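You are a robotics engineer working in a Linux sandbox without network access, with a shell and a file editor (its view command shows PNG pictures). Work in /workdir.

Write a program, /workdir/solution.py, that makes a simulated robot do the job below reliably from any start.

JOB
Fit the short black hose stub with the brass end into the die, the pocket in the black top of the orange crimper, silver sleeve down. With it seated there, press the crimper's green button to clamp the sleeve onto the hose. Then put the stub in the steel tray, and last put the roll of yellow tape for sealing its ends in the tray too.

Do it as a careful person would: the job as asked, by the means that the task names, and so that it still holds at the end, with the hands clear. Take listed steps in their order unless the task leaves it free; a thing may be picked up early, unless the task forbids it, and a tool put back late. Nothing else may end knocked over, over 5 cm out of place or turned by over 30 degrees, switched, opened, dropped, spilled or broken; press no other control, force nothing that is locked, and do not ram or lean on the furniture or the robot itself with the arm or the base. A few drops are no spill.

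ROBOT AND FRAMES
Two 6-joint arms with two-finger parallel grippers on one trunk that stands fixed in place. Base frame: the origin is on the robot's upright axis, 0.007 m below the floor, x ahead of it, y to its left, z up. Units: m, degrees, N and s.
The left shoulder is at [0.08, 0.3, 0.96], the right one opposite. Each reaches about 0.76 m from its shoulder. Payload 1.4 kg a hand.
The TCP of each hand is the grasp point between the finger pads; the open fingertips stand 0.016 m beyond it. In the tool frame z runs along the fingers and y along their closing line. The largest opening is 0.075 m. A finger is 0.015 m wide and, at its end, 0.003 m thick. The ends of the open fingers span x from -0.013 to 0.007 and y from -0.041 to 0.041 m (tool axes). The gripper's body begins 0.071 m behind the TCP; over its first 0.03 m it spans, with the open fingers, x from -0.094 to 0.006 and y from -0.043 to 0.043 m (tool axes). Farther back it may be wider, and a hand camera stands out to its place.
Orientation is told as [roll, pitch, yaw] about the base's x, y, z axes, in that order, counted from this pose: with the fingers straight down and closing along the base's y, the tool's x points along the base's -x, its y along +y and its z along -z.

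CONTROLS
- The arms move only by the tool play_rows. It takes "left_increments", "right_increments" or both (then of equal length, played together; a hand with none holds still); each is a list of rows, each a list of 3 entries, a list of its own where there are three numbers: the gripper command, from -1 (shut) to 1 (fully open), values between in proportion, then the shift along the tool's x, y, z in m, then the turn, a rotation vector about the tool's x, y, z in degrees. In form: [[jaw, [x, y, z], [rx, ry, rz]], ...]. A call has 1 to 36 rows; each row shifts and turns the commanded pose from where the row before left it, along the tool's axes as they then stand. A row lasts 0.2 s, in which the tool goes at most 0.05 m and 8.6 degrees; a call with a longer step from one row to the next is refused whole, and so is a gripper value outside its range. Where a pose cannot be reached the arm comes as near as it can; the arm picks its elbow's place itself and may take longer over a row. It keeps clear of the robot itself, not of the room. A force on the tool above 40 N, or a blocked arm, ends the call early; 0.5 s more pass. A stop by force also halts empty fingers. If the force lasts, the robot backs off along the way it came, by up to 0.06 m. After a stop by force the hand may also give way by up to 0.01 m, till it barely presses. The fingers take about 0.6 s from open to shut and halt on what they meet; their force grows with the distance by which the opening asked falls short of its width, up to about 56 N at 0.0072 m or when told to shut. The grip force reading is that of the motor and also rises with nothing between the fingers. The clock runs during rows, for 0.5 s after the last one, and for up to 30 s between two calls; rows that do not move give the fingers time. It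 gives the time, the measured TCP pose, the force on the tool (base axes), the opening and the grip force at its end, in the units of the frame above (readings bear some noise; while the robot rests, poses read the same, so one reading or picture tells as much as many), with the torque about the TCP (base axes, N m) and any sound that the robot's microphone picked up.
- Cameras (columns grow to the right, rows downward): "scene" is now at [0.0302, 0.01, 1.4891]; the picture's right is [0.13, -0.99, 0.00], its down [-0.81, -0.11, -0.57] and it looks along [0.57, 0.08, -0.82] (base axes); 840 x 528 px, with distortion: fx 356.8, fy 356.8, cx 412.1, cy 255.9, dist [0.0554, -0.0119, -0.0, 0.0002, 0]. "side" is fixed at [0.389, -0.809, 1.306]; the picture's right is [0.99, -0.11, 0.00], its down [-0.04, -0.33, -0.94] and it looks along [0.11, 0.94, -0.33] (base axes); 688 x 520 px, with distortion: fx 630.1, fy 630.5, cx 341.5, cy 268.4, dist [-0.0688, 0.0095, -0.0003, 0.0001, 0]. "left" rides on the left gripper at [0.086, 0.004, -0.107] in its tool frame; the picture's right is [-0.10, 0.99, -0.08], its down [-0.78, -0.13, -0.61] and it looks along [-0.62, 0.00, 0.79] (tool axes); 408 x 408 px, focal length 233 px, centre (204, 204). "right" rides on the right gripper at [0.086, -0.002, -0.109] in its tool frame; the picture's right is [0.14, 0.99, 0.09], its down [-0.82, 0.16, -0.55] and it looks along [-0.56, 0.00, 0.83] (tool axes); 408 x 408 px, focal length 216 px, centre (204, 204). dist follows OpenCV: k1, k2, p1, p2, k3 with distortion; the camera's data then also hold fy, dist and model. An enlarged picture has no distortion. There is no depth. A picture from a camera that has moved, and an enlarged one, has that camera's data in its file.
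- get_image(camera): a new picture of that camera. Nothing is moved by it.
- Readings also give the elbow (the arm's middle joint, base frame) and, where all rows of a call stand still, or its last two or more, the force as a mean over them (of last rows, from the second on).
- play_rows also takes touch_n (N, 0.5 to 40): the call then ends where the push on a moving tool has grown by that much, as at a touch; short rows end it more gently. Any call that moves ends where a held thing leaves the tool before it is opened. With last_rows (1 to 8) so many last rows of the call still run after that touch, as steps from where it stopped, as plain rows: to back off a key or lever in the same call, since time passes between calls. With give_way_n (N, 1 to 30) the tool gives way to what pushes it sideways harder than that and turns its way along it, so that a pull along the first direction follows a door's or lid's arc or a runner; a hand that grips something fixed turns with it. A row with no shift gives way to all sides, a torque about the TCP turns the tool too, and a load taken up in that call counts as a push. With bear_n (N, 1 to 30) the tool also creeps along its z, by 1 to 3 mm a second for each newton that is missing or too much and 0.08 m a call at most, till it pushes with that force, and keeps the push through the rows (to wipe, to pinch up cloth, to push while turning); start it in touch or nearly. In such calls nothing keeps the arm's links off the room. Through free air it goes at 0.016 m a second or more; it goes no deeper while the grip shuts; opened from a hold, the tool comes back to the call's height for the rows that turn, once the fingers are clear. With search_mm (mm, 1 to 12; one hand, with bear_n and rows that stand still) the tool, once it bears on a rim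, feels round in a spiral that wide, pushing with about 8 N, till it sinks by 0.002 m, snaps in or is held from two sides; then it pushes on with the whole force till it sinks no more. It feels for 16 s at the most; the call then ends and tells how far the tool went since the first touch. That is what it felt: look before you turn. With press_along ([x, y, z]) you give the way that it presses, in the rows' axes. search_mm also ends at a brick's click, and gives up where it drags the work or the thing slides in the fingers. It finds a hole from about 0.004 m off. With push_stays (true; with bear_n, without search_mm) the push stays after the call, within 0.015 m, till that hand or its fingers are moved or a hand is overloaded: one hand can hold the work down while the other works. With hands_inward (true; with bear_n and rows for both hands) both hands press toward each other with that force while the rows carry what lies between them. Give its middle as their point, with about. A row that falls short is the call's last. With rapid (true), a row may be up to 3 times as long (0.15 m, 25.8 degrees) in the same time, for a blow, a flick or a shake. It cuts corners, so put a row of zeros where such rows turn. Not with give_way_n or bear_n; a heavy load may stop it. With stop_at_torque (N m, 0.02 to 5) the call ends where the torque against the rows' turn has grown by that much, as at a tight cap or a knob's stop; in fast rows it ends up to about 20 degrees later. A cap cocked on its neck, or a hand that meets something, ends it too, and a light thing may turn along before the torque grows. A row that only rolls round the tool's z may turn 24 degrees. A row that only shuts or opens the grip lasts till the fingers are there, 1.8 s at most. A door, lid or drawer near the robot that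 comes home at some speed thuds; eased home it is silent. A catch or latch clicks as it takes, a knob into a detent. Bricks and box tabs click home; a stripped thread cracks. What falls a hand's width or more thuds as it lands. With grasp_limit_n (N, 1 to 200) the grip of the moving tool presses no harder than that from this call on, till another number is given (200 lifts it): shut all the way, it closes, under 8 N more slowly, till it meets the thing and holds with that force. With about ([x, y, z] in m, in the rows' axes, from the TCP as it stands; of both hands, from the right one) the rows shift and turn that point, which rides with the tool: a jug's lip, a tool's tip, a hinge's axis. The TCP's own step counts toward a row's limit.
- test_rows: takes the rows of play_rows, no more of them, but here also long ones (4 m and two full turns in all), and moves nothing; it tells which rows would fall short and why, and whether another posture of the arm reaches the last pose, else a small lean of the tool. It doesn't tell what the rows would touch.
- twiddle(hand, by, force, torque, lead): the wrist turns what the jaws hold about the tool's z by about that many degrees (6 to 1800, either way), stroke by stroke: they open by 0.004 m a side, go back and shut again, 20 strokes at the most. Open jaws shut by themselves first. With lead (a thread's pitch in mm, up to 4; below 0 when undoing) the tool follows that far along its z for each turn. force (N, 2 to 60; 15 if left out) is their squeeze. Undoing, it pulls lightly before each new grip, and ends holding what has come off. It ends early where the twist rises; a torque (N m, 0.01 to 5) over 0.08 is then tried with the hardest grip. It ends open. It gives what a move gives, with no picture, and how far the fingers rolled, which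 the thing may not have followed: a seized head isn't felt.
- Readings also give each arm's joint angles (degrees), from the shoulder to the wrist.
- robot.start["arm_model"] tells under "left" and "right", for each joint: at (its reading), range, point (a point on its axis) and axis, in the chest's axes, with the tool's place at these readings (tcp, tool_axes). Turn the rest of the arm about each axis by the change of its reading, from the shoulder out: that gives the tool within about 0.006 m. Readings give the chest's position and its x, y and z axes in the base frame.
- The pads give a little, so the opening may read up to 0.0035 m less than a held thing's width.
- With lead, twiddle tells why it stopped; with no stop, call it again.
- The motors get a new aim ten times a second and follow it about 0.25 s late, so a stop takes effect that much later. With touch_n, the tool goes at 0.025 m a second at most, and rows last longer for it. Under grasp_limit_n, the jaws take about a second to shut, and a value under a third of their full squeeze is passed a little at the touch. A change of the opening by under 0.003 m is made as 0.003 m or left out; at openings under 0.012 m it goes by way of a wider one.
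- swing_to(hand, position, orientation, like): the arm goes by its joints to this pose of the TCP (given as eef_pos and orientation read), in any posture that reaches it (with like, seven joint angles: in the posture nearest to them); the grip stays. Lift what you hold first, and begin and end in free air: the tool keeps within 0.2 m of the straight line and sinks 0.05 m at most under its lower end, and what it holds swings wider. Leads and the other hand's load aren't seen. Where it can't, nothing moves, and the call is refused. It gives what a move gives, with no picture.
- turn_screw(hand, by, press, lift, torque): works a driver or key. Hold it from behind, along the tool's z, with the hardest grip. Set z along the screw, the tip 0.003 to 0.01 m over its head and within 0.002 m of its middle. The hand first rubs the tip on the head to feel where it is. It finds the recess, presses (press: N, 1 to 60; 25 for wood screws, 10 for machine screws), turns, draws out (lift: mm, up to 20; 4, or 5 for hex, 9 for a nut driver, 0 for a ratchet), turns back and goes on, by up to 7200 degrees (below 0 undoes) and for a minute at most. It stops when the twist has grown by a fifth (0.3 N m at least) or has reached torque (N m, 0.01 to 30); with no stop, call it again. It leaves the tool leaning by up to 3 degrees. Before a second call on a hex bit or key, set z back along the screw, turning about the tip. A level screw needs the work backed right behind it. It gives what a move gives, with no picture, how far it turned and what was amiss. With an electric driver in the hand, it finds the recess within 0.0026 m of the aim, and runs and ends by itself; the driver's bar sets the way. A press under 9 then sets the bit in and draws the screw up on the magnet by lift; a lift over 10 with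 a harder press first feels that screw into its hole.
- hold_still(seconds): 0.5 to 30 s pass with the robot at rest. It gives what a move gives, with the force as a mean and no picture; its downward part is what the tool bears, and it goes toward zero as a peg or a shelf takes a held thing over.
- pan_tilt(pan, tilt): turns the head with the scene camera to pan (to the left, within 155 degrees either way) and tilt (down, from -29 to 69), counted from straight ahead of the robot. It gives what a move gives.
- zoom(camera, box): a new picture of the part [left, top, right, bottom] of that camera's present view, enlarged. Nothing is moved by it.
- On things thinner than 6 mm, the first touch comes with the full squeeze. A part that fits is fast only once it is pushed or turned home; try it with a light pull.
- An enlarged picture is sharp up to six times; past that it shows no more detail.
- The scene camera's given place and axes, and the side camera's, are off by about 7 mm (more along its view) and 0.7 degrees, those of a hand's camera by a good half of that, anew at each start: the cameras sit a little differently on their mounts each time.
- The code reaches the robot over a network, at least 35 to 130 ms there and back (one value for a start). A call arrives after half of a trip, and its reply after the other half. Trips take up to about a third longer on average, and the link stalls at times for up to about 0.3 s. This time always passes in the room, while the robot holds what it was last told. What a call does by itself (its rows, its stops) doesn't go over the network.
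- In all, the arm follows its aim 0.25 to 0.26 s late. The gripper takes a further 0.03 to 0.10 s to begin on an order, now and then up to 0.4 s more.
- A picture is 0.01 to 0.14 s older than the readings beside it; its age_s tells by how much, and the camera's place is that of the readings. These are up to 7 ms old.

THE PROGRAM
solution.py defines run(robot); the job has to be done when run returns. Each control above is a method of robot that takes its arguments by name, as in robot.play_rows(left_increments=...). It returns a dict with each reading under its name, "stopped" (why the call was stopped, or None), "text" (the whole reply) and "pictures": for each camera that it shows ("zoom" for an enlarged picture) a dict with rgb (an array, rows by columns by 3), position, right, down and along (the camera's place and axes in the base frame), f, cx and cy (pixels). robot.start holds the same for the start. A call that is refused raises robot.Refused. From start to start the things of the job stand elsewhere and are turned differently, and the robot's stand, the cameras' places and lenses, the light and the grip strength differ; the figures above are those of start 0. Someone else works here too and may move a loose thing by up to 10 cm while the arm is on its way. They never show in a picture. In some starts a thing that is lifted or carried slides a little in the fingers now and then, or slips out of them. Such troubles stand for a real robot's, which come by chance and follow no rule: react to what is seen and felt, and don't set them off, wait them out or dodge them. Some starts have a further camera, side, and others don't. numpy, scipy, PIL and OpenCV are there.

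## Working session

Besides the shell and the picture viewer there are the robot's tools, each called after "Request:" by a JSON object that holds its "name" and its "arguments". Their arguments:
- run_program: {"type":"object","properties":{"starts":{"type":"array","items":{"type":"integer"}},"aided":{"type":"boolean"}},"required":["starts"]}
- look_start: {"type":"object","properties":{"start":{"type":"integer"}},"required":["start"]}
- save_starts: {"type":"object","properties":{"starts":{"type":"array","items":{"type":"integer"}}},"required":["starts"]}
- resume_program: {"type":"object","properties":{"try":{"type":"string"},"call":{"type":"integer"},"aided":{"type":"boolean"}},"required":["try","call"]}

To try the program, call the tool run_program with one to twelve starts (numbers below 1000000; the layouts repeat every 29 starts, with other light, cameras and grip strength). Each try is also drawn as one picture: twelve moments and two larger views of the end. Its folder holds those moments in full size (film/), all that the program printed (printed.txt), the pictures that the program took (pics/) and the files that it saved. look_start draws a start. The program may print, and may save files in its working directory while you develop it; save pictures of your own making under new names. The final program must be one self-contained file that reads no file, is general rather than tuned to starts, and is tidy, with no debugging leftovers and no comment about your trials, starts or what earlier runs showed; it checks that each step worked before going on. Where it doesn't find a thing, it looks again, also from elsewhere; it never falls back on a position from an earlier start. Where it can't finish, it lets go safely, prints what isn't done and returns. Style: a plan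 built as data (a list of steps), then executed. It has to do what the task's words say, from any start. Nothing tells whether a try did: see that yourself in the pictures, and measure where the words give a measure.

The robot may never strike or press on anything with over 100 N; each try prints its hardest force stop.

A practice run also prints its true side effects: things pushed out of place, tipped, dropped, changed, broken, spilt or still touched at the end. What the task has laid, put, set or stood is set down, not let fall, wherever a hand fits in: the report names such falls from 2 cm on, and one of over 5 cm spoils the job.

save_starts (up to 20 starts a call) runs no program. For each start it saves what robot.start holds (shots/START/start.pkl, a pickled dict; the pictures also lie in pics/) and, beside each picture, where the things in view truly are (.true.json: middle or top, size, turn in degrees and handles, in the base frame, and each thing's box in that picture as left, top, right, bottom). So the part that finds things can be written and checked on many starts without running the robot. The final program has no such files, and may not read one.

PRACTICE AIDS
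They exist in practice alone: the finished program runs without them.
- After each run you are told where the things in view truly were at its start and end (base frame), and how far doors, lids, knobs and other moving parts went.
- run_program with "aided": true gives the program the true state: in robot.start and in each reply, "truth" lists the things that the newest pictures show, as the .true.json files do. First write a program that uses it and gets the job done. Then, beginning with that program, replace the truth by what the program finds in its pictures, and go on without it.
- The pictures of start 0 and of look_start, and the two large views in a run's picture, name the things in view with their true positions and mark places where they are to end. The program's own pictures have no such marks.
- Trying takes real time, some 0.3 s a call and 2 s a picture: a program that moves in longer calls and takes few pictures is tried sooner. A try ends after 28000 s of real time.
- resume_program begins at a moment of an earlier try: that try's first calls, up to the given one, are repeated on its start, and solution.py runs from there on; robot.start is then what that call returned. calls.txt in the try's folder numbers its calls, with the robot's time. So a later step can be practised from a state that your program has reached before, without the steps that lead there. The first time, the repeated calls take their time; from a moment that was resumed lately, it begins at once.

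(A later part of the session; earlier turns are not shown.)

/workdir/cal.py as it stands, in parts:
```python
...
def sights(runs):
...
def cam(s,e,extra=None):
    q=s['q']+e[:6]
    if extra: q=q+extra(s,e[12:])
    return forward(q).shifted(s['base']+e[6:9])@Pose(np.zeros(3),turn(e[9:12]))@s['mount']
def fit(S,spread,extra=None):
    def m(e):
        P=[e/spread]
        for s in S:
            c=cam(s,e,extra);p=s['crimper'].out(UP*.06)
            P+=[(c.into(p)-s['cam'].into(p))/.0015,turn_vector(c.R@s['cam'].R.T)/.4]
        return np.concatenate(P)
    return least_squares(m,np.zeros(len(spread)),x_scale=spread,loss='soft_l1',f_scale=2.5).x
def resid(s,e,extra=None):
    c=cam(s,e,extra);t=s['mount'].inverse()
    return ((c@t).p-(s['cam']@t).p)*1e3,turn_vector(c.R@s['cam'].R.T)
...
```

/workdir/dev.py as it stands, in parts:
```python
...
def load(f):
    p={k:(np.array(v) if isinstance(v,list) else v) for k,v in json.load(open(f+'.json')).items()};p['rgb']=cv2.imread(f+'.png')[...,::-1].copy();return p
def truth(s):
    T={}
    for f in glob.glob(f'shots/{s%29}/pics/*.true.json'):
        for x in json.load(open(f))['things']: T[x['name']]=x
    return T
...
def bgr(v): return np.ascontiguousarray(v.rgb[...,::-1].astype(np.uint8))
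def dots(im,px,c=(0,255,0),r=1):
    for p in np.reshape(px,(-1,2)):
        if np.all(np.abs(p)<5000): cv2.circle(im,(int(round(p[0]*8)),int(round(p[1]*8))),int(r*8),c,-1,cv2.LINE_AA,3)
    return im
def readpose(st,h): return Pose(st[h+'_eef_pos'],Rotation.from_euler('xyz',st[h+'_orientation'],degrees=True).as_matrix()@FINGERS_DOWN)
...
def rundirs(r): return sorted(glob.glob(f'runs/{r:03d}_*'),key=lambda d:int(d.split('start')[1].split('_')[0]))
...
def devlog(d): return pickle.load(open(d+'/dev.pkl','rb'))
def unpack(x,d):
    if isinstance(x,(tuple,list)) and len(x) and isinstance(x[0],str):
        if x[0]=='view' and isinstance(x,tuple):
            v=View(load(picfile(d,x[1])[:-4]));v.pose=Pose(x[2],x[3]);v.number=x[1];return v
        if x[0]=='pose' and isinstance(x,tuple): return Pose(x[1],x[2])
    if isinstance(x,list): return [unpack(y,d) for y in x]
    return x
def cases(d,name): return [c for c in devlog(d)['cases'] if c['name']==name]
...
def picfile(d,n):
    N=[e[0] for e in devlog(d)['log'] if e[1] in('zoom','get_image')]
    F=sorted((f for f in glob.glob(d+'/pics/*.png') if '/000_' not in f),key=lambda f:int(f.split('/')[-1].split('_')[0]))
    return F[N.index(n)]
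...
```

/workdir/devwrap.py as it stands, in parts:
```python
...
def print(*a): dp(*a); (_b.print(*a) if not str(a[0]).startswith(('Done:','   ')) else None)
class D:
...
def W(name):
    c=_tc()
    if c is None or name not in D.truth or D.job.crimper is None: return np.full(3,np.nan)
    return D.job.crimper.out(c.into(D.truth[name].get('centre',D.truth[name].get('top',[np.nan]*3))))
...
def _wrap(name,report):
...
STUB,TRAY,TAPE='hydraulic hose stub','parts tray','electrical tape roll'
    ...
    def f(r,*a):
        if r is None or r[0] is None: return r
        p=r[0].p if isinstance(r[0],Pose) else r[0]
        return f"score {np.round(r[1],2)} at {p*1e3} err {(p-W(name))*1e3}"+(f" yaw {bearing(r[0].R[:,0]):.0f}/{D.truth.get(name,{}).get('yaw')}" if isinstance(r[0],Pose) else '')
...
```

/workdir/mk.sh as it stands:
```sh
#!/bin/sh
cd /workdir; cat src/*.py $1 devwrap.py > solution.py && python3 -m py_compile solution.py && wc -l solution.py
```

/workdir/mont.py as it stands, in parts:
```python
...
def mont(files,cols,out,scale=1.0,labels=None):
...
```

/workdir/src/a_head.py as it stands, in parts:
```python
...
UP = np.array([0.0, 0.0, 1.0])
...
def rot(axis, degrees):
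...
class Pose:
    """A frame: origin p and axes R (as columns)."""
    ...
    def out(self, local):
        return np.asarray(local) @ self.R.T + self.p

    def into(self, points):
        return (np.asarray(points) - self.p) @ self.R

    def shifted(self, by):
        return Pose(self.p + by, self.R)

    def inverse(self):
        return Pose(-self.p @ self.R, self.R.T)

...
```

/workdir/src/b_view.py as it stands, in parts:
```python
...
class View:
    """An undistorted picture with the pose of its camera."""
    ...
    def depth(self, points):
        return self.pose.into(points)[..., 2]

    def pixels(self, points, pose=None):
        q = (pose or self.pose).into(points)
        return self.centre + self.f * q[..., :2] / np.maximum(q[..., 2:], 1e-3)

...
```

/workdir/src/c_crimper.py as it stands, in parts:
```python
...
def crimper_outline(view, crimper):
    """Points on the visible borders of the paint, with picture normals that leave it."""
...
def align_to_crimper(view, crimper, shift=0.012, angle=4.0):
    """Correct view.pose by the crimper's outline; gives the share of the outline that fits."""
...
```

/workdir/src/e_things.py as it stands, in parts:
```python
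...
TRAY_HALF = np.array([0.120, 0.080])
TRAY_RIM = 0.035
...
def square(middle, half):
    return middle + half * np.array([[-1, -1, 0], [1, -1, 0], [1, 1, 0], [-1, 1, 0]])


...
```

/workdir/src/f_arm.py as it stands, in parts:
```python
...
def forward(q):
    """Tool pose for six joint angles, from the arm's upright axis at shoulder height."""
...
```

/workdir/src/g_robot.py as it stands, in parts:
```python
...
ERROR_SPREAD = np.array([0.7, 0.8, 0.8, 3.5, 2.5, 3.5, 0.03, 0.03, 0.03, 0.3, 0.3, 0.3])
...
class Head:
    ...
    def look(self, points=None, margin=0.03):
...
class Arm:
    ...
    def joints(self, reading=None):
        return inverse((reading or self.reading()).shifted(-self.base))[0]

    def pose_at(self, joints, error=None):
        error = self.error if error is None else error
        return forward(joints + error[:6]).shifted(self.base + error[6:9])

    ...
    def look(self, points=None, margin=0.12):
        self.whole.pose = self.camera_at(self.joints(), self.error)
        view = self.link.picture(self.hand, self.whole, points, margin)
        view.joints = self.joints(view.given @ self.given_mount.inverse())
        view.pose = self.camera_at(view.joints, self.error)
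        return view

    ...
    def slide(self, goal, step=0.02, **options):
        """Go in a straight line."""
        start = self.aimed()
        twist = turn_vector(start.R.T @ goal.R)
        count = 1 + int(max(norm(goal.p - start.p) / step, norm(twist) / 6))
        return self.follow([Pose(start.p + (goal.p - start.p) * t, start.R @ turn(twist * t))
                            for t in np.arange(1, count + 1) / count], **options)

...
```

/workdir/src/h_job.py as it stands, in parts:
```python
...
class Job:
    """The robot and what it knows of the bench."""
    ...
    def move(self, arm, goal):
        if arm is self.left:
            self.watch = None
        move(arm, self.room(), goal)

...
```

View /workdir/v/a.png

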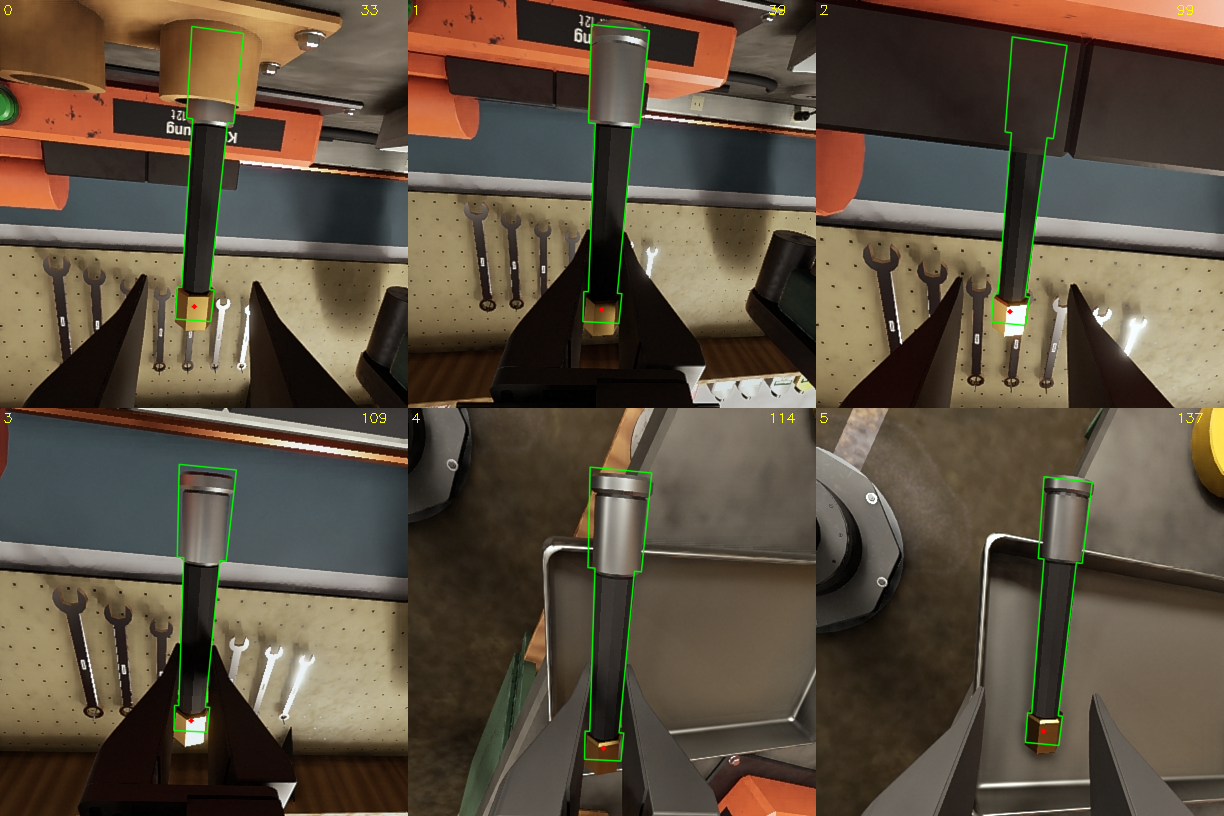

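```bash
cd /workdir && cat > t.py <<'EOF'
__name__='x'
exec(open('cal.py').read())
S=[S for d,h,S in sights([15]) if d.endswith('start2') and h=='right'][0];e=fit(S,ERROR_SPREAD);base=S[0]['base']
d='runs/013_start2';L=devlog(d)['log'];A=[]
for c in cases(d,'fit_stub')+cases(d,'find_tray'):
    if c['n'] in(114,115,127,137):
        v=unpack(c['args'],d)[0];v=v[0] if isinstance(v,list) else v
        r=[x[3] for x in L if x[0]<=c['n'] and 'right_eef_pos' in x[3]][-1]
        R=readpose(r,'right');q=inverse(R.shifted(-base))[0];P=forward(q+e[:6]).shifted(base+e[6:9])
        print(c['n'],q,r['right_joint angles'],R.p*1e3,P.p*1e3,c['truth'][STUB][0]*1e3,c['truth'][STUB][1]['centre'],c['truth'][TRAY][0]*1e3,c['truth'][TRAY][1])
        p,t=c['truth'][TRAY];T=Pose(p-UP*.017,rot('z',t['yaw']))
        im=bgr(v);cv2.polylines(im,[v.pixels(T.out(square(UP*TRAY_RIM,np.r_[TRAY_HALF,0]))).astype(np.int32)],True,(0,255,0),1)
        dots(im,v.pixels(c['truth'][STUB][0]),(0,0,255),3);dots(im,v.pixels(P.p),(255,0,0),3);dots(im,v.pixels(crimper_outline(v,unpack(c['crimper'],d))[0]))
        A.append(im)
mont(A,2,'v/a.png')
EOF
python3 t.py
```

```text
114 [31.2 60.1 20.4 82.   6.4 96.8] [31.2, 59.9, 0.0, 20.8, 81.8, 83.6, 96.9] [503.7  40.8 969.4] [497.8  36.  949.8] [480.7  43.7 923.6] [0.485, 0.043, 0.933] [574.7  59.1 885.6] {'name': 'parts tray', 'centre': [0.579, 0.058, 0.895], 'size': [0.24, 0.16, 0.035], 'yaw': -151.0, 'tilt': 0, 'foot_top_z': [0.878, 0.913]}
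127 [-49.5 -23.5  97.   56.7   5.3   0.8] [-49.5, -23.6, 0.0, 97.1, 56.7, 84.7, 0.9] [ 258.5 -507.9 1140.7] [ 258.2 -496.2 1118.5] [490.7  52.7 902.6] [0.495, 0.052, 0.912] [575.7  63.1 885.6] {'name': 'parts tray', 'centre': [0.58, 0.062, 0.895], 'size': [0.24, 0.16, 0.035], 'yaw': -152.0, 'tilt': 0, 'foot_top_z': [0.878, 0.913]}
137 [22.8 62.4 20.2 82.2 26.9 87.8] [22.8, 62.4, 0.0, 20.1, 82.2, 63.1, 87.8] [514.1  14.7 977.6] [508.5  13.7 958.2] [490.7  52.7 902.6] [0.495, 0.052, 0.912] [575.7  63.1 885.6] {'name': 'parts tray', 'centre': [0.58, 0.062, 0.895], 'size': [0.24, 0.16, 0.035], 'yaw': -152.0, 'tilt': 0, 'foot_top_z': [0.878, 0.913]}
115 [31.2 60.1 20.4 82.   6.4 96.8] [31.2, 59.9, 0.0, 20.8, 81.8, 83.6, 96.9] [503.7  40.8 969.4] [497.8  36.  949.8] [479.7  43.7 923.6] [0.484, 0.043, 0.933] [574.7  59.1 885.6] {'name': 'parts tray', 'centre': [0.579, 0.058, 0.895], 'size': [0.24, 0.16, 0.035], 'yaw': -151.0, 'tilt': 0, 'foot_top_z': [0.878, 0.913]}
```

View /workdir/v/a.png

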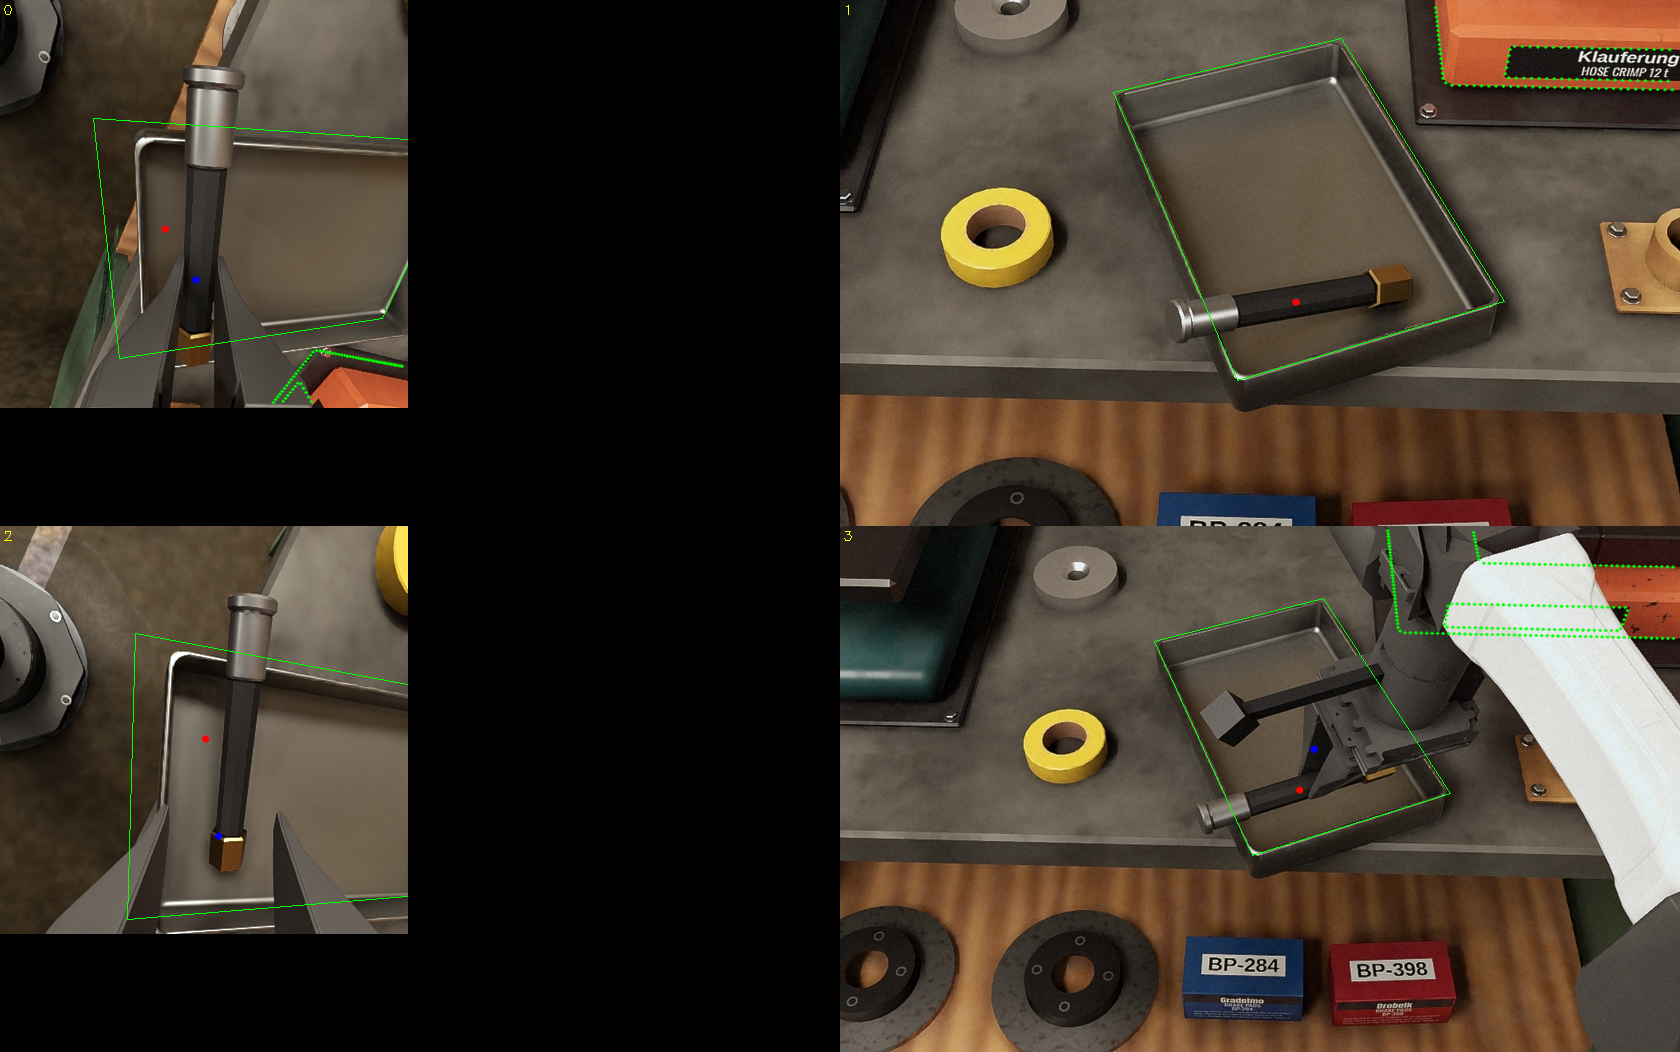

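```bash
cd /workdir && cat > t.py <<'EOF'
__name__='x'
exec(open('cal.py').read())
S=[S for d,h,S in sights([15]) if d.endswith('start2') and h=='right'][0];e=fit(S,ERROR_SPREAD);base=S[0]['base']
for s in S: print(np.round(s['q']).astype(int),round(s['score'],2),*resid(s,e))
d='runs/013_start2';L=devlog(d)['log'];A=[];cr=unpack(cases(d,'fit_stub')[0]['crimper'],d)
for n,ctl,a,r in L:
    if ctl=='zoom' and a['camera']=='right' and n>20:
        v=View(load(picfile(d,n)[:-4]))
        r=[x[3] for x in L if x[0]<=n and 'right_eef_pos' in x[3]][-1]
        q=inverse(readpose(r,'right').shifted(-base))[0];s=dict(S[0],q=q);v.pose=cam(s,e)
        im=bgr(v);dots(im,v.pixels(crimper_outline(v,cr)[0]))
        p,t=cases(d,'find_tray')[-1]['truth'][TRAY];T=Pose(p-UP*.017,rot('z',t['yaw']));C=T.out(square(UP*TRAY_RIM,np.r_[TRAY_HALF,0]))
        if v.depth(C).min()>.02: cv2.polylines(im,[v.pixels(C).astype(np.int32)],True,(0,255,0),1)
        sc=align_to_crimper(v,cr,.02,5.);s['cam']=v.pose
        print(n,r['time_s'],np.round(q).astype(int),round(sc,2),*resid(s,e));cv2.putText(im,str(n),(360,14),0,.45,(0,255,255));A.append(im)
mont(A,5,'v/a.png',.75)
EOF
python3 t.py
```

```text
[ 29  -7  80  78 -23 -72] 0.94 [ 0.5 -2.1 -1.1] [0.3 0.3 0.3]
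[ -6  -9  72  76  19 -72] 0.91 [-1.   0.4 -3. ] [ 0.1 -0.1 -0.1]
[-10  12 100  11  26 -68] 0.9 [ 1.3 -2.3  0.6] [-0.2  0.3  0.3]
[ 30  31  46  44 -35 -49] 0.97 [-1.4 -2.7 -0.2] [ 0.4 -0.   0.1]
[  5  39  37  61   8 -49] 0.93 [ 4.1 -1.8  2.1] [ 0.2 -0.8 -0. ]
[  3   5  87  12 -15 -40] 0.96 [-0.3 -1.6 -1. ] [-0.1 -0.1 -0.2]
[-14  -9 123  12  27  17] 0.88 [1.5 0.  4.4] [-0.2  0.6  0. ]
[ 14  -9 115  18   3  36] 0.8 [2.8 2.7 3.7] [ 0.1  0.5 -0.1]
[-10  35  68  16  34  45] 0.89 [-0.3 -0.9 -0.3] [-0.1 -0.2 -0. ]
[ 34  25  86  12 -45  53] 0.77 [-0.8  0.4  4. ] [ 0.4  0.4 -0.1]
[-10  28  37  78  18  56] 0.96 [-0.5  1.  -0.9] [-0.2 -0.1 -0.1]
[ 38  -3 119 -11 -37  58] 0.78 [0.1 0.7 4. ] [ 0.5  0.5 -0.1]
[ 39  40  43  55 -37  81] 0.86 [0.  1.7 7. ] [ 0.7  0.1 -0.1]
[10  9 73 49 -7 83] 0.88 [ 0.3 -1.5  1.2] [ 0.2  0.  -0.1]
[ 39  -3  86  58 -31  92] 0.91 [ 1.3 -1.1  5.2] [0.5 0.6 0. ]
[-14  -7  83  61  28  99] 0.97 [ 0.8 -0.7  0.1] [-0.1  0.2  0. ]
21 36.5 [ -7  25  47  74   8 -11] 0.88 [ 0.7  0.7 -0.3] [0.1 0.2 0.4]
23 39.0 [-14  13  81  19  21  -5] 0.95 [-0.7 -1.1 -1.5] [-0.1 -0.4 -0. ]
30 47.6 [13 -7 81 67  3  3] 0.85 [ 1.9 -1.5 -1.1] [0.4 0.1 0.4]
33 52.8 [ 14   2 135 -40  -1   4] 0.68 [0.7 0.9 3.6] [ 0.2  0.8 -0.3]
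39 59.5 [ 14   6 115 -25   0   4] 0.79 [ 1.2 -0.2  3.6] [ 0.4  0.2 -0.3]
99 120.1 [  7  48  66 -25   1   3] 0.0 [0. 0. 0.] [0. 0. 0.]
109 130.7 [ 7 63 27 -6  2  3] 0.0 [0. 0. 0.] [0. 0. 0.]
114 144.5 [31 60 20 82  6 97] 0.0 [0. 0. 0.] [0. 0. 0.]
130 169.0 [39  3 70 67  2  4] 0.0 [0. 0. 0.] [0. 0. 0.]
137 179.9 [23 62 20 82 27 88] 0.0 [0. 0. 0.] [0. 0. 0.]
141 190.9 [38 15 54 73  2  4] 0.0 [0. 0. 0.] [0. 0. 0.]
153 210.2 [38 15 53 73  2  4] 0.0 [0. 0. 0.] [0. 0. 0.]
165 228.3 [-42  17  50  74   3   2] 0.0 [0. 0. 0.] [0. 0. 0.]
177 251.0 [64 16 52 74  2  4] 0.0 [0. 0. 0.] [0. 0. 0.]
189 271.5 [48 15 54 73  2  4] 0.0 [0. 0. 0.] [0. 0. 0.]
196 286.1 [38 16 53 74  2  4] 0.0 [0. 0. 0.] [0. 0. 0.]
208 305.7 [38 15 54 73  2  4] 0.0 [0. 0. 0.] [0. 0. 0.]
```

View /workdir/v/a.png

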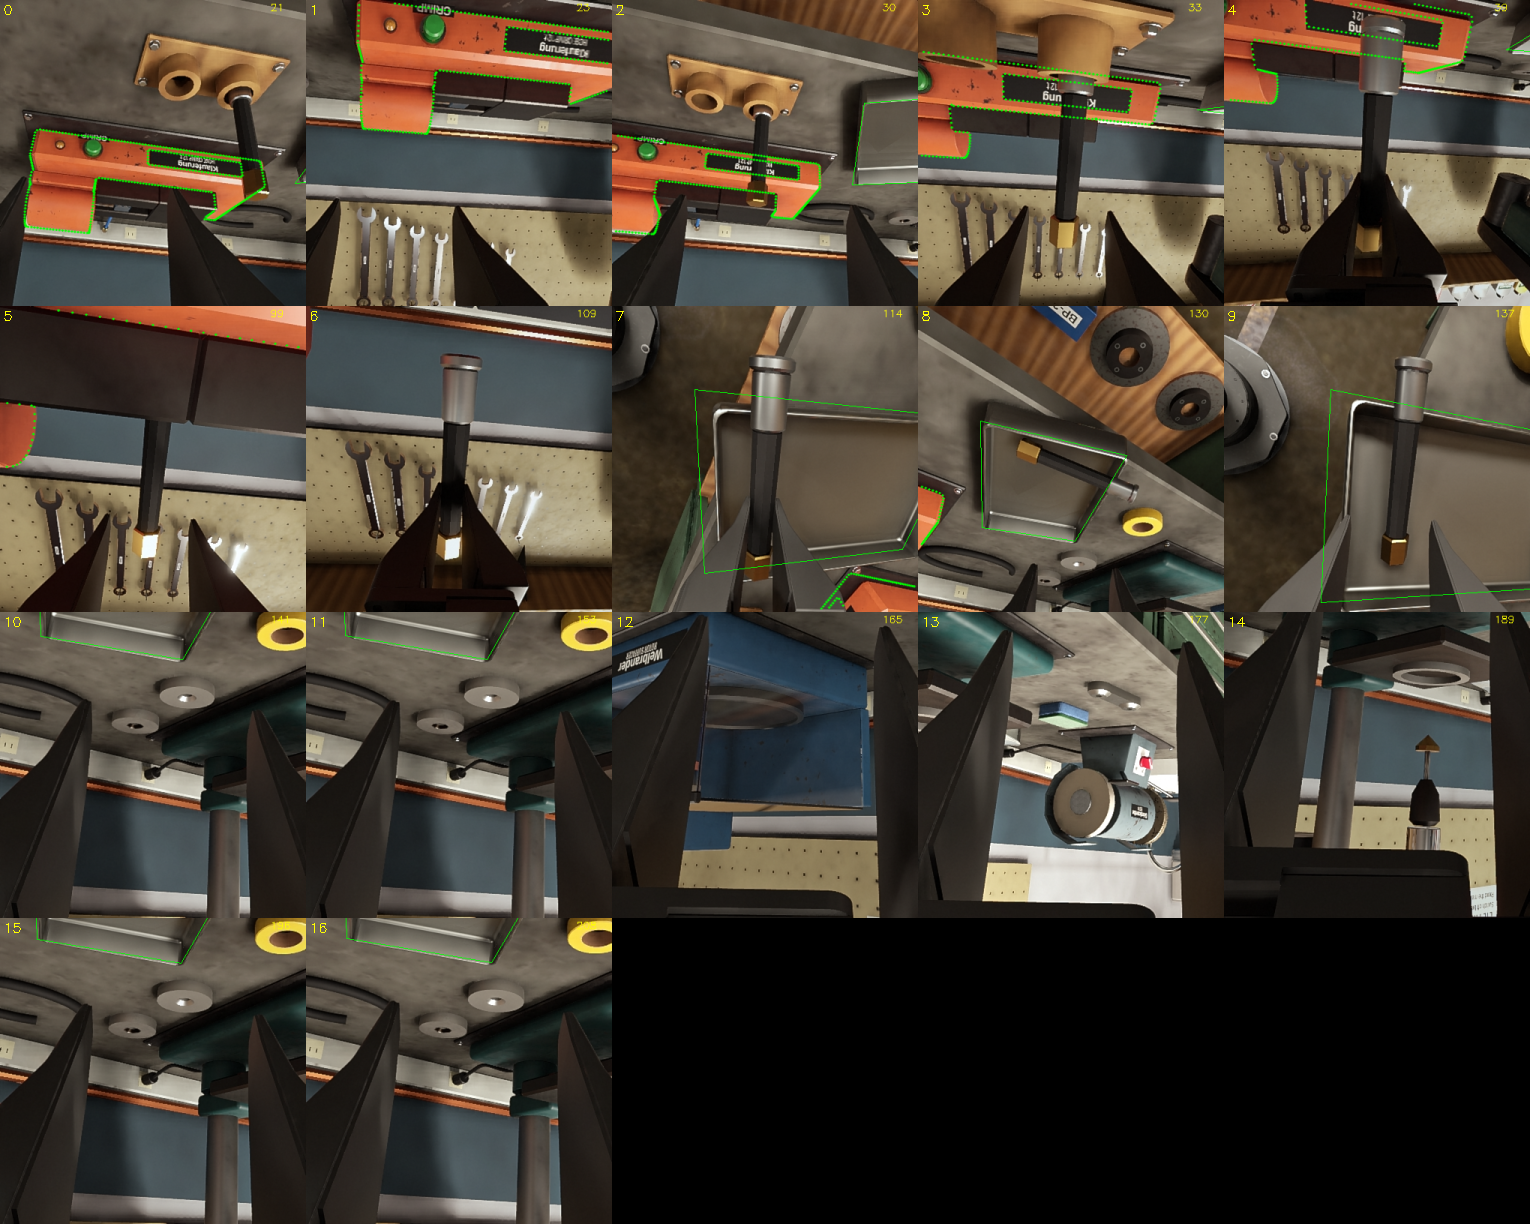

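```bash
cd /workdir && cat > e8.py <<'EOF'

def snap(*a): return 0
def run(robot):
    _wrap('snap',lambda *a:'')
    job=Job(robot)
    for f in(check_hand_cameras,find_crimper,calibrate_arms,survey_bench,pick_up_stub): f(job)
    arm=job.right
    for sw,elev,pitch,roll in((12,28,85,0),(32,15,85,90),(30,34,25,90),(-15,50,70,0)):
        for k,q2 in enumerate((100,85,72,62,54,47,41,36,31,27,23,20,27,36,47,62,85)):
            q1=90-elev-(q2-13.8)*.49;q=np.array([sw,q1,q2,min(90-pitch-q1-q2+90,84),0,roll])
            P=arm.pose_at(q)
            if k==0: job.move(arm,P)
            else: arm.slide(P)
            if k==0: arm.look()
            snap('ext',arm.joints(),W(STUB),np.array(D.truth[STUB]['centre']),arm.error,arm.base,arm.load,job.link.state['right_elbow'])
EOF
./mk.sh e8.py
```

```text
1776 solution.py
```

Request:
{"name": "run_program", "arguments": {"starts": [2,13,1,4], "aided": true}}

```text
start 2: the program ran to its end; ended at 143 s after 112 calls; force stops 0; side effects: hose stub is still touched; picture: runs/016_start2/film.png
truly, at the start (base frame, m): hydraulic hose stub middle [0.58, -0.174, 0.959], turned -86.0 degrees; crimp button middle [0.736, -0.315, 0.914], slid to -0.0 (shut 0.0, open 0.004); parts tray middle [0.579, 0.058, 0.895], turned -151.0 degrees; electrical tape roll middle [0.54, 0.239, 0.887], turned 54.0 degrees; wheel spacer middle [0.751, 0.287, 0.886], turned 134.0 degrees; crimper jaw middle [0.828, -0.239, 0.957], slid to 0.0 (shut 0.0, open 0.018); drill chuck middle [0.686, 0.485, 1.169], turned to 0.0 degrees (shut 0.0, open 360.0)
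truly, at the end (base frame, m): hydraulic hose stub middle [0.541, -0.429, 1.112], turned -120.0 degrees; crimper die top [0.824, -0.204, 0.938], turned -84.0 degrees; crimp button middle [0.736, -0.315, 0.914], slid to -0.0 (shut 0.0, open 0.004); parts tray middle [0.579, 0.058, 0.895], turned -151.0 degrees; electrical tape roll middle [0.54, 0.239, 0.887], turned 54.0 degrees; crimper jaw middle [0.828, -0.239, 0.957], slid to 0.0 (shut 0.0, open 0.018); rusty brake rotor middle [0.774, -0.683, 0.896], turned 63.0 degrees; drill press switch middle [0.624, 0.478, 1.348], turned to -0.0 degrees (shut 0.0, open 90.0); drill chuck middle [0.686, 0.485, 1.169], turned to 0.0 degrees (shut 0.0, open 360.0)
truly, parts that move: crimp button slides from 0 (shut) to 4 (open) mm: -0 at the start, -0 to -0 on the way, -0 at the end; crimper jaw slides from 0 (shut) to 18 (open) mm: 0 at the start, 0 to 0 on the way, 0 at the end; drill chuck turns from 0 (shut) to 360 (open) degrees: 0 at the start, 0 to 0 on the way, 0 at the end; drill press switch turns from 0 (shut) to 90 (open) degrees: -0 at the start, -0 to -0 on the way, -0 at the end; drill quill slides from 0 (shut) to 85 (open) mm: -0 at the start, -0 to -0 on the way, -0 at the end; drill feed lever turns from 0 (shut) to 85 (open) degrees: -0 at the start, -0 to -0 on the way, -0 at the end
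calls 112 time 143.1

start 13: the program ran to its end; ended at 144 s after 109 calls; force stops 0; side effects: hose stub is still touched; picture: runs/016_start13/film.png
truly, at the start (base frame, m): hydraulic hose stub middle [0.493, -0.034, 0.954], turned -78.0 degrees; crimper die top [0.739, -0.067, 0.933], turned -84.0 degrees; crimp button middle [0.65, -0.177, 0.909], slid to -0.0 (shut 0.0, open 0.004); parts tray middle [0.508, 0.185, 0.891], turned 94.0 degrees; electrical tape roll middle [0.456, 0.39, 0.883], turned 11.0 degrees; rusty brake rotor middle [0.608, -0.546, 0.891], turned 54.0 degrees; wheel spacer middle [0.702, 0.388, 0.881], turned 109.0 degrees; crimper jaw middle [0.742, -0.101, 0.952], slid to 0.0 (shut 0.0, open 0.018)
truly, at the end (base frame, m): hydraulic hose stub middle [0.529, -0.433, 1.147], turned -125.0 degrees; crimper die top [0.739, -0.067, 0.933], turned -84.0 degrees; crimp button middle [0.65, -0.177, 0.909], slid to -0.0 (shut 0.0, open 0.004); parts tray middle [0.508, 0.185, 0.891], turned 94.0 degrees; electrical tape roll middle [0.456, 0.39, 0.883], turned 11.0 degrees; rusty brake rotor middle [0.608, -0.546, 0.891], turned 54.0 degrees; drill chuck middle [0.605, 0.623, 1.165], turned to 0.0 degrees (shut 0.0, open 360.0); drill press switch middle [0.543, 0.616, 1.343], turned to 0.0 degrees (shut 0.0, open 90.0); drill quill middle [0.605, 0.623, 1.288], slid to -0.0 (shut 0.0, open 0.085)
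truly, parts that move: crimp button slides from 0 (shut) to 4 (open) mm: -0 at the start, -0 to -0 on the way, -0 at the end; crimper jaw slides from 0 (shut) to 18 (open) mm: 0 at the start, 0 to 0 on the way, 0 at the end; drill chuck turns from 0 (shut) to 360 (open) degrees: 0 at the start, 0 to 0 on the way, 0 at the end; drill press switch turns from 0 (shut) to 90 (open) degrees: 0 at the start, 0 to 0 on the way, 0 at the end; drill quill slides from 0 (shut) to 85 (open) mm: -0 at the start, -0 to -0 on the way, -0 at the end; drill feed lever turns from 0 (shut) to 85 (open) degrees: -0 at the start, -0 to -0 on the way, -0 at the end
calls 109 time 143.7

start 1: the program ran to its end; ended at 144 s after 113 calls; force stops 0; side effects: hose stub is still touched; picture: runs/016_start1/film.png
truly, at the start (base frame, m): hydraulic hose stub middle [0.462, -0.014, 0.97], turned -87.0 degrees; crimp button middle [0.616, -0.15, 0.925], slid to -0.0 (shut 0.0, open 0.004); parts tray middle [0.448, 0.183, 0.906], turned -109.0 degrees; electrical tape roll middle [0.484, 0.388, 0.898], turned -62.0 degrees; wheel spacer middle [0.618, 0.459, 0.897], turned 145.0 degrees; rusty brake rotor middle [0.602, -0.51, 0.907], turned 93.0 degrees
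truly, at the end (base frame, m): hydraulic hose stub middle [0.517, -0.423, 1.139], turned -131.0 degrees; crimp button middle [0.616, -0.15, 0.925], slid to -0.0 (shut 0.0, open 0.004); parts tray middle [0.448, 0.183, 0.906], turned -109.0 degrees; electrical tape roll middle [0.484, 0.388, 0.898], turned -62.0 degrees; rusty brake rotor middle [0.602, -0.51, 0.907], turned 93.0 degrees; drill chuck middle [0.572, 0.649, 1.181], turned to 0.0 degrees (shut 0.0, open 360.0); drill press switch middle [0.51, 0.643, 1.359], turned to -0.0 degrees (shut 0.0, open 90.0); drill quill middle [0.572, 0.649, 1.304], slid to -0.0 (shut 0.0, open 0.085); wheel spacer middle [0.618, 0.459, 0.897], turned 145.0 degrees; brake rotor middle [0.869, -0.546, 0.907], turned -167.0 degrees; crimper jaw middle [0.708, -0.075, 0.968], slid to 0.0 (shut 0.0, open 0.018)
truly, parts that move: crimp button slides from 0 (shut) to 4 (open) mm: -0 at the start, -0 to -0 on the way, -0 at the end; drill chuck turns from 0 (shut) to 360 (open) degrees: 0 at the start, 0 to 0 on the way, 0 at the end; drill press switch turns from 0 (shut) to 90 (open) degrees: -0 at the start, -0 to -0 on the way, -0 at the end; drill quill slides from 0 (shut) to 85 (open) mm: -0 at the start, -0 to -0 on the way, -0 at the end; drill feed lever turns from 0 (shut) to 85 (open) degrees: -0 at the start, -0 to -0 on the way, -0 at the end; crimper jaw slides from 0 (shut) to 18 (open) mm: 0 at the start, 0 to 0 on the way, 0 at the end
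calls 113 time 143.8

start 4: the program ran to its end; ended at 146 s after 110 calls; force stops 0; side effects: hose stub is still touched; picture: runs/016_start4/film.png
truly, at the start (base frame, m): hydraulic hose stub middle [0.46, -0.037, 0.951], turned -84.0 degrees; crimper die top [0.694, -0.105, 0.93], turned -93.0 degrees; crimp button middle [0.59, -0.2, 0.906], slid to -0.0 (shut 0.0, open 0.004); parts tray middle [0.491, 0.147, 0.888], turned 92.0 degrees; electrical tape roll middle [0.514, 0.402, 0.88], turned 76.0 degrees; rusty brake rotor middle [0.514, -0.592, 0.888], turned 120.0 degrees; wheel spacer middle [0.704, 0.419, 0.878], turned 117.0 degrees; crimper jaw middle [0.692, -0.139, 0.949], slid to 0.0 (shut 0.0, open 0.018)
truly, at the end (base frame, m): hydraulic hose stub middle [0.525, -0.422, 1.127], turned -133.0 degrees; crimp button middle [0.59, -0.2, 0.906], slid to -0.0 (shut 0.0, open 0.004); parts tray middle [0.491, 0.147, 0.888], turned 92.0 degrees; electrical tape roll middle [0.514, 0.402, 0.88], turned 76.0 degrees; rusty brake rotor middle [0.514, -0.592, 0.888], turned 120.0 degrees; crimper jaw middle [0.692, -0.139, 0.949], slid to 0.0 (shut 0.0, open 0.018); brake rotor middle [0.791, -0.634, 0.888], turned 113.0 degrees; drill press switch middle [0.602, 0.6, 1.34], turned to 0.0 degrees (shut 0.0, open 90.0); drill chuck middle [0.665, 0.597, 1.162], turned to 0.0 degrees (shut 0.0, open 360.0)
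truly, parts that move: crimp button slides from 0 (shut) to 4 (open) mm: -0 at the start, -0 to -0 on the way, -0 at the end; crimper jaw slides from 0 (shut) to 18 (open) mm: 0 at the start, 0 to 0 on the way, 0 at the end; drill press switch turns from 0 (shut) to 90 (open) degrees: 0 at the start, 0 to 0 on the way, 0 at the end; drill chuck turns from 0 (shut) to 360 (open) degrees: 0 at the start, 0 to 0 on the way, 0 at the end; drill quill slides from 0 (shut) to 85 (open) mm: -0 at the start, -0 to -0 on the way, -0 at the end; drill feed lever turns from 0 (shut) to 85 (open) degrees: -0 at the start, -0 to -0 on the way, -0 at the end
calls 110 time 146.4
```

```bash
cd /workdir && cat > t.py <<'EOF'
__name__='x'
exec(open('cal.py').read())
F={d.split('_')[1]:S for d,h,S in sights([15]) if h=='right'}
for d in rundirs(16):
    S=F[d.split('_')[1]];e=fit(S,ERROR_SPREAD);C=[c['args'] for c in cases(d,'snap')];base=C[0][5]
    off=C[0][2]-C[0][3];print(d,'base',base*1e3,'offsets',e[:6],'true shift',(e[6:9]-off)*1e3,'world',off*1e3)
    for k in range(4):
        rows=[]
        for j,a in enumerate(C[17*k:17*k+17]):
            q=a[1];P=forward(q+e[:6]).shifted(base+e[6:9])
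            if j==0: h=P.into(a[2])
            dlt=rot('z',-q[0])@(a[2]-P.out(h));el=90-q[1]-(q[2]-13.8)*.49
            rows.append([q[2],*(rot('y',el)@dlt*1e3)])
        rows=np.round(rows).astype(int);print(' sweep',k,'inhand',h*1e3,'shift along',(rot('y',el)@rot('z',-q[0])@(e[6:9]-off)*1e3))
        for r in rows.T[[0,1,3]]: print('   ',' '.join('%4d'%x for x in r))
EOF
python3 t.py
```

```text
runs/016_start1 base [  59.9 -300.   960. ] offsets [-0.1  0.   0.6 -0.2 -0.   0.4] true shift [-1.6 -0.2  3.6] world [-7.  -1.   4.7]
 sweep 0 inhand [24.4  2.4  8.6] shift along [0.3 0.1 3.9]
     100   86   73   63   55   48   41   37   31   28   25   22   27   36   47   62   85
       0   -6  -14  -20  -22  -23  -23  -23  -23  -23  -22  -23  -23  -23  -24  -23  -22
       0    1    5   10   12   13   13   12   12   12   12   12   11   11   11   12   12
 sweep 1 inhand [ 23.2  -3.7 -16.6] shift along [-0.5  0.7  3.8]
     100   85   72   62   54   47   41   37   31   28   25   25   29   37   47   62   85
       0    0   -1   -1   -1   -1   -2   -1   -1   -1   -1   -1   -1   -1   -1    0    0
       0    1    0    0    0    0   -1    0   -1   -1   -1   -1   -2   -1   -2   -1   -1
 sweep 2 inhand [ 24.7  -0.8 -15.8] shift along [0.8 0.6 3.8]
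      99   85   72   62   54   47   41   37   32   29   23   23   27   36   46   61   85
       0    0    0    0   -1   -1   -1    0   -1   -1    0    0   -1   -1   -1    0    0
       0    1    1    0    0    1    1    0    1    1    1    1    0    0    0    0    0
 sweep 3 inhand [ 25.6   1.7 -16. ] shift along [ 1.8 -0.6  3.4]
     100   85   72   62   54   46   40   35   31   26   22   21   25   36   46   61   84
       0   -1    0    0    0   -1    0    0    0   -1    0   -1   -1   -1   -1   -1   -1
       0    1    1    2    2    1    2    1    1    2    1    1    0    0    0    1    1
runs/016_start2 base [  59.9 -299.8  959.9] offsets [ 0.7  0.3 -0.1  4.4 -1.9 -4. ] true shift [15.8  3.3 -0.1] world [-3.3  1.3 -9.4]
 sweep 0 inhand [25.9  1.9  6.7] shift along [14.3 -0.  -7.6]
     100   86   73   63   55   48   42   37   33   29   25   23   26   36   47   62   85
       0    0    0    0   -2   -5   -7   -9  -11  -13  -14  -15  -14  -11   -5   -1    0
       0    0    0   -1   -1   -2   -2   -3   -4   -4   -4   -4   -6   -5   -3   -2   -2
 sweep 1 inhand [21.7 -6.9  7. ] shift along [14.7 -5.6 -3.9]
     100   85   73   63   55   47   42   37   34   29   26   24   27   37   47   62   85
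       0    0    0    1   -3   -5   -6   -9  -10  -11  -13  -14  -13  -10   -6    0    0
       0   -1   -1   -1   -2   -3   -4   -5   -6   -6   -6   -6   -7   -7   -5   -3   -2
 sweep 2 inhand [22.2 -2.1 11.4] shift along [12.7 -5.1 -8.7]
     100   85   72   62   54   47   41   36   32   27   24   22   29   37   48   63   85
       0   -1   -1   -1   -1   -3   -5   -7  -10  -11  -12  -13  -10   -7   -3   -1   -2
       0    0    0   -1   -1    0    1    1    1    1    2    2    1   -1   -2   -1   -1
 sweep 3 inhand [25.5  1.1  8.1] shift along [  9.2   7.4 -11.1]
     100   85   72   62   54   46   41   37   31   28   24   24   27   36   47   61   85
       0    0    1    0    1    0    0    0   -3   -4   -7   -7   -6   -1   -1    0    0
       0    1    1    1    2    2    1    2    2    1    2    2    1    0    1    1    1
runs/016_start4 base [  59.8 -300.2  960. ] offsets [-0.2  0.1 -0.1  1.4  1.2  0.6] true shift [ 4.2 -4.1 -0.1] world [ 6.3  0.9 -6.5]
 sweep 0 inhand [28.7  5.8  2. ] shift along [ 2.8 -4.9 -1.6]
     100   85   72   62   54   47   41   36   30   26   22   19   25   35   46   61   84
       0   -9   -9  -10   -9   -9  -10  -10  -10  -11  -10  -11  -11  -11  -10  -10  -10
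       0    6    6    5    6    5    5    5    5    5    5    5    4    4    4    4    5
 sweep 1 inhand [28.  -0.9 -5.9] shift along [ 1.3 -5.7 -0.5]
     100   85   72   62   55   47   41   37   31   28   25   20   26   37   47   62   85
       0    1    0    0    0    0    0   -1    0    0   -1   -1   -1   -1   -1    0    0
       0    0    0    0   -1   -1   -1   -2   -2   -1   -1   -2   -3   -2   -3   -2   -2
 sweep 2 inhand [31.6  2.6 -6.2] shift along [ 1.3 -5.7 -1. ]
     100   85   72   62   54   48   42   37   32   30   25   24   28   37   47   62   85
       0    0    0    0    0    0    0   -1    0   -1   -1   -1   -1   -1   -1   -1   -1
       0    0    0    1    0    0    0    0    0    0    0    0   -1   -1   -1   -1    0
 sweep 3 inhand [ 29.6   4.  -11.9] shift along [ 3.2 -2.9 -4. ]
     100   85   72   62   54   47   41   36   31   25   21   20   27   36   46   62   85
       0    0    0   -1   -1   -1    0   -1    0   -1   -1   -1   -2   -1   -1   -1   -1
       0    1    1    0    0    1    0    0    1    0    0    1   -1    0    0    0    0
runs/016_start13 base [  59.9 -300.   960. ] offsets [ 0.1  0.3  0.5 -4.4 -0.7 -1.5] true shift [-16.2   3.3   8.4] world [10.  -3.7  7.2]
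 sweep 0 inhand [28.5  2.3  4.8] shift along [-9.5  6.6 14.5]
     100   86   73   63   54   47   40   36   32   27   23   23   26   36   47   62   85
       0    0    0   -1   -1    0    1    2    3    4    5    6    4    2   -1   -1   -1
       0    1    1    1    0   -2   -6   -8  -11  -13  -15  -15  -13   -8   -2   -1   -1
 sweep 1 inhand [26.1 -3.9  8.3] shift along [-9.4 11.4 11.2]
     100   85   73   62   55   47   42   35   33   29   23   22   29   37   47   63   85
       0   -1   -1   -2   -2   -2    0    1    2    3    4    4    2    1   -2   -2   -1
       0    0    0    0   -1   -1   -4   -6   -7  -10  -11  -11  -10   -6   -1   -2   -1
 sweep 2 inhand [28.8 -0.1  9.8] shift along [-5.6 10.9 13.9]
     100   86   73   62   54   47   41   35   32   27   22   19   28   37   48   63   85
       0    0    0   -1   -1   -2   -2   -1   -1    0    1    2    0   -1   -2   -1   -1
       0    0    0    1    0    0    1   -3   -4   -7   -8   -9   -7   -2    0   -1    0
 sweep 3 inhand [29.4  1.4  2.1] shift along [-4.1 -1.  18. ]
     100   86   72   62   54   47   42   37   33   29   25   24   27   36   48   62   84
       0    0    0   -1   -1   -1   -1   -1   -1   -1    1    0    0   -1   -1   -1   -1
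       0    0    0    1    0    0    1    0   -3   -6  -10  -11   -9   -1    0    0   -1
```

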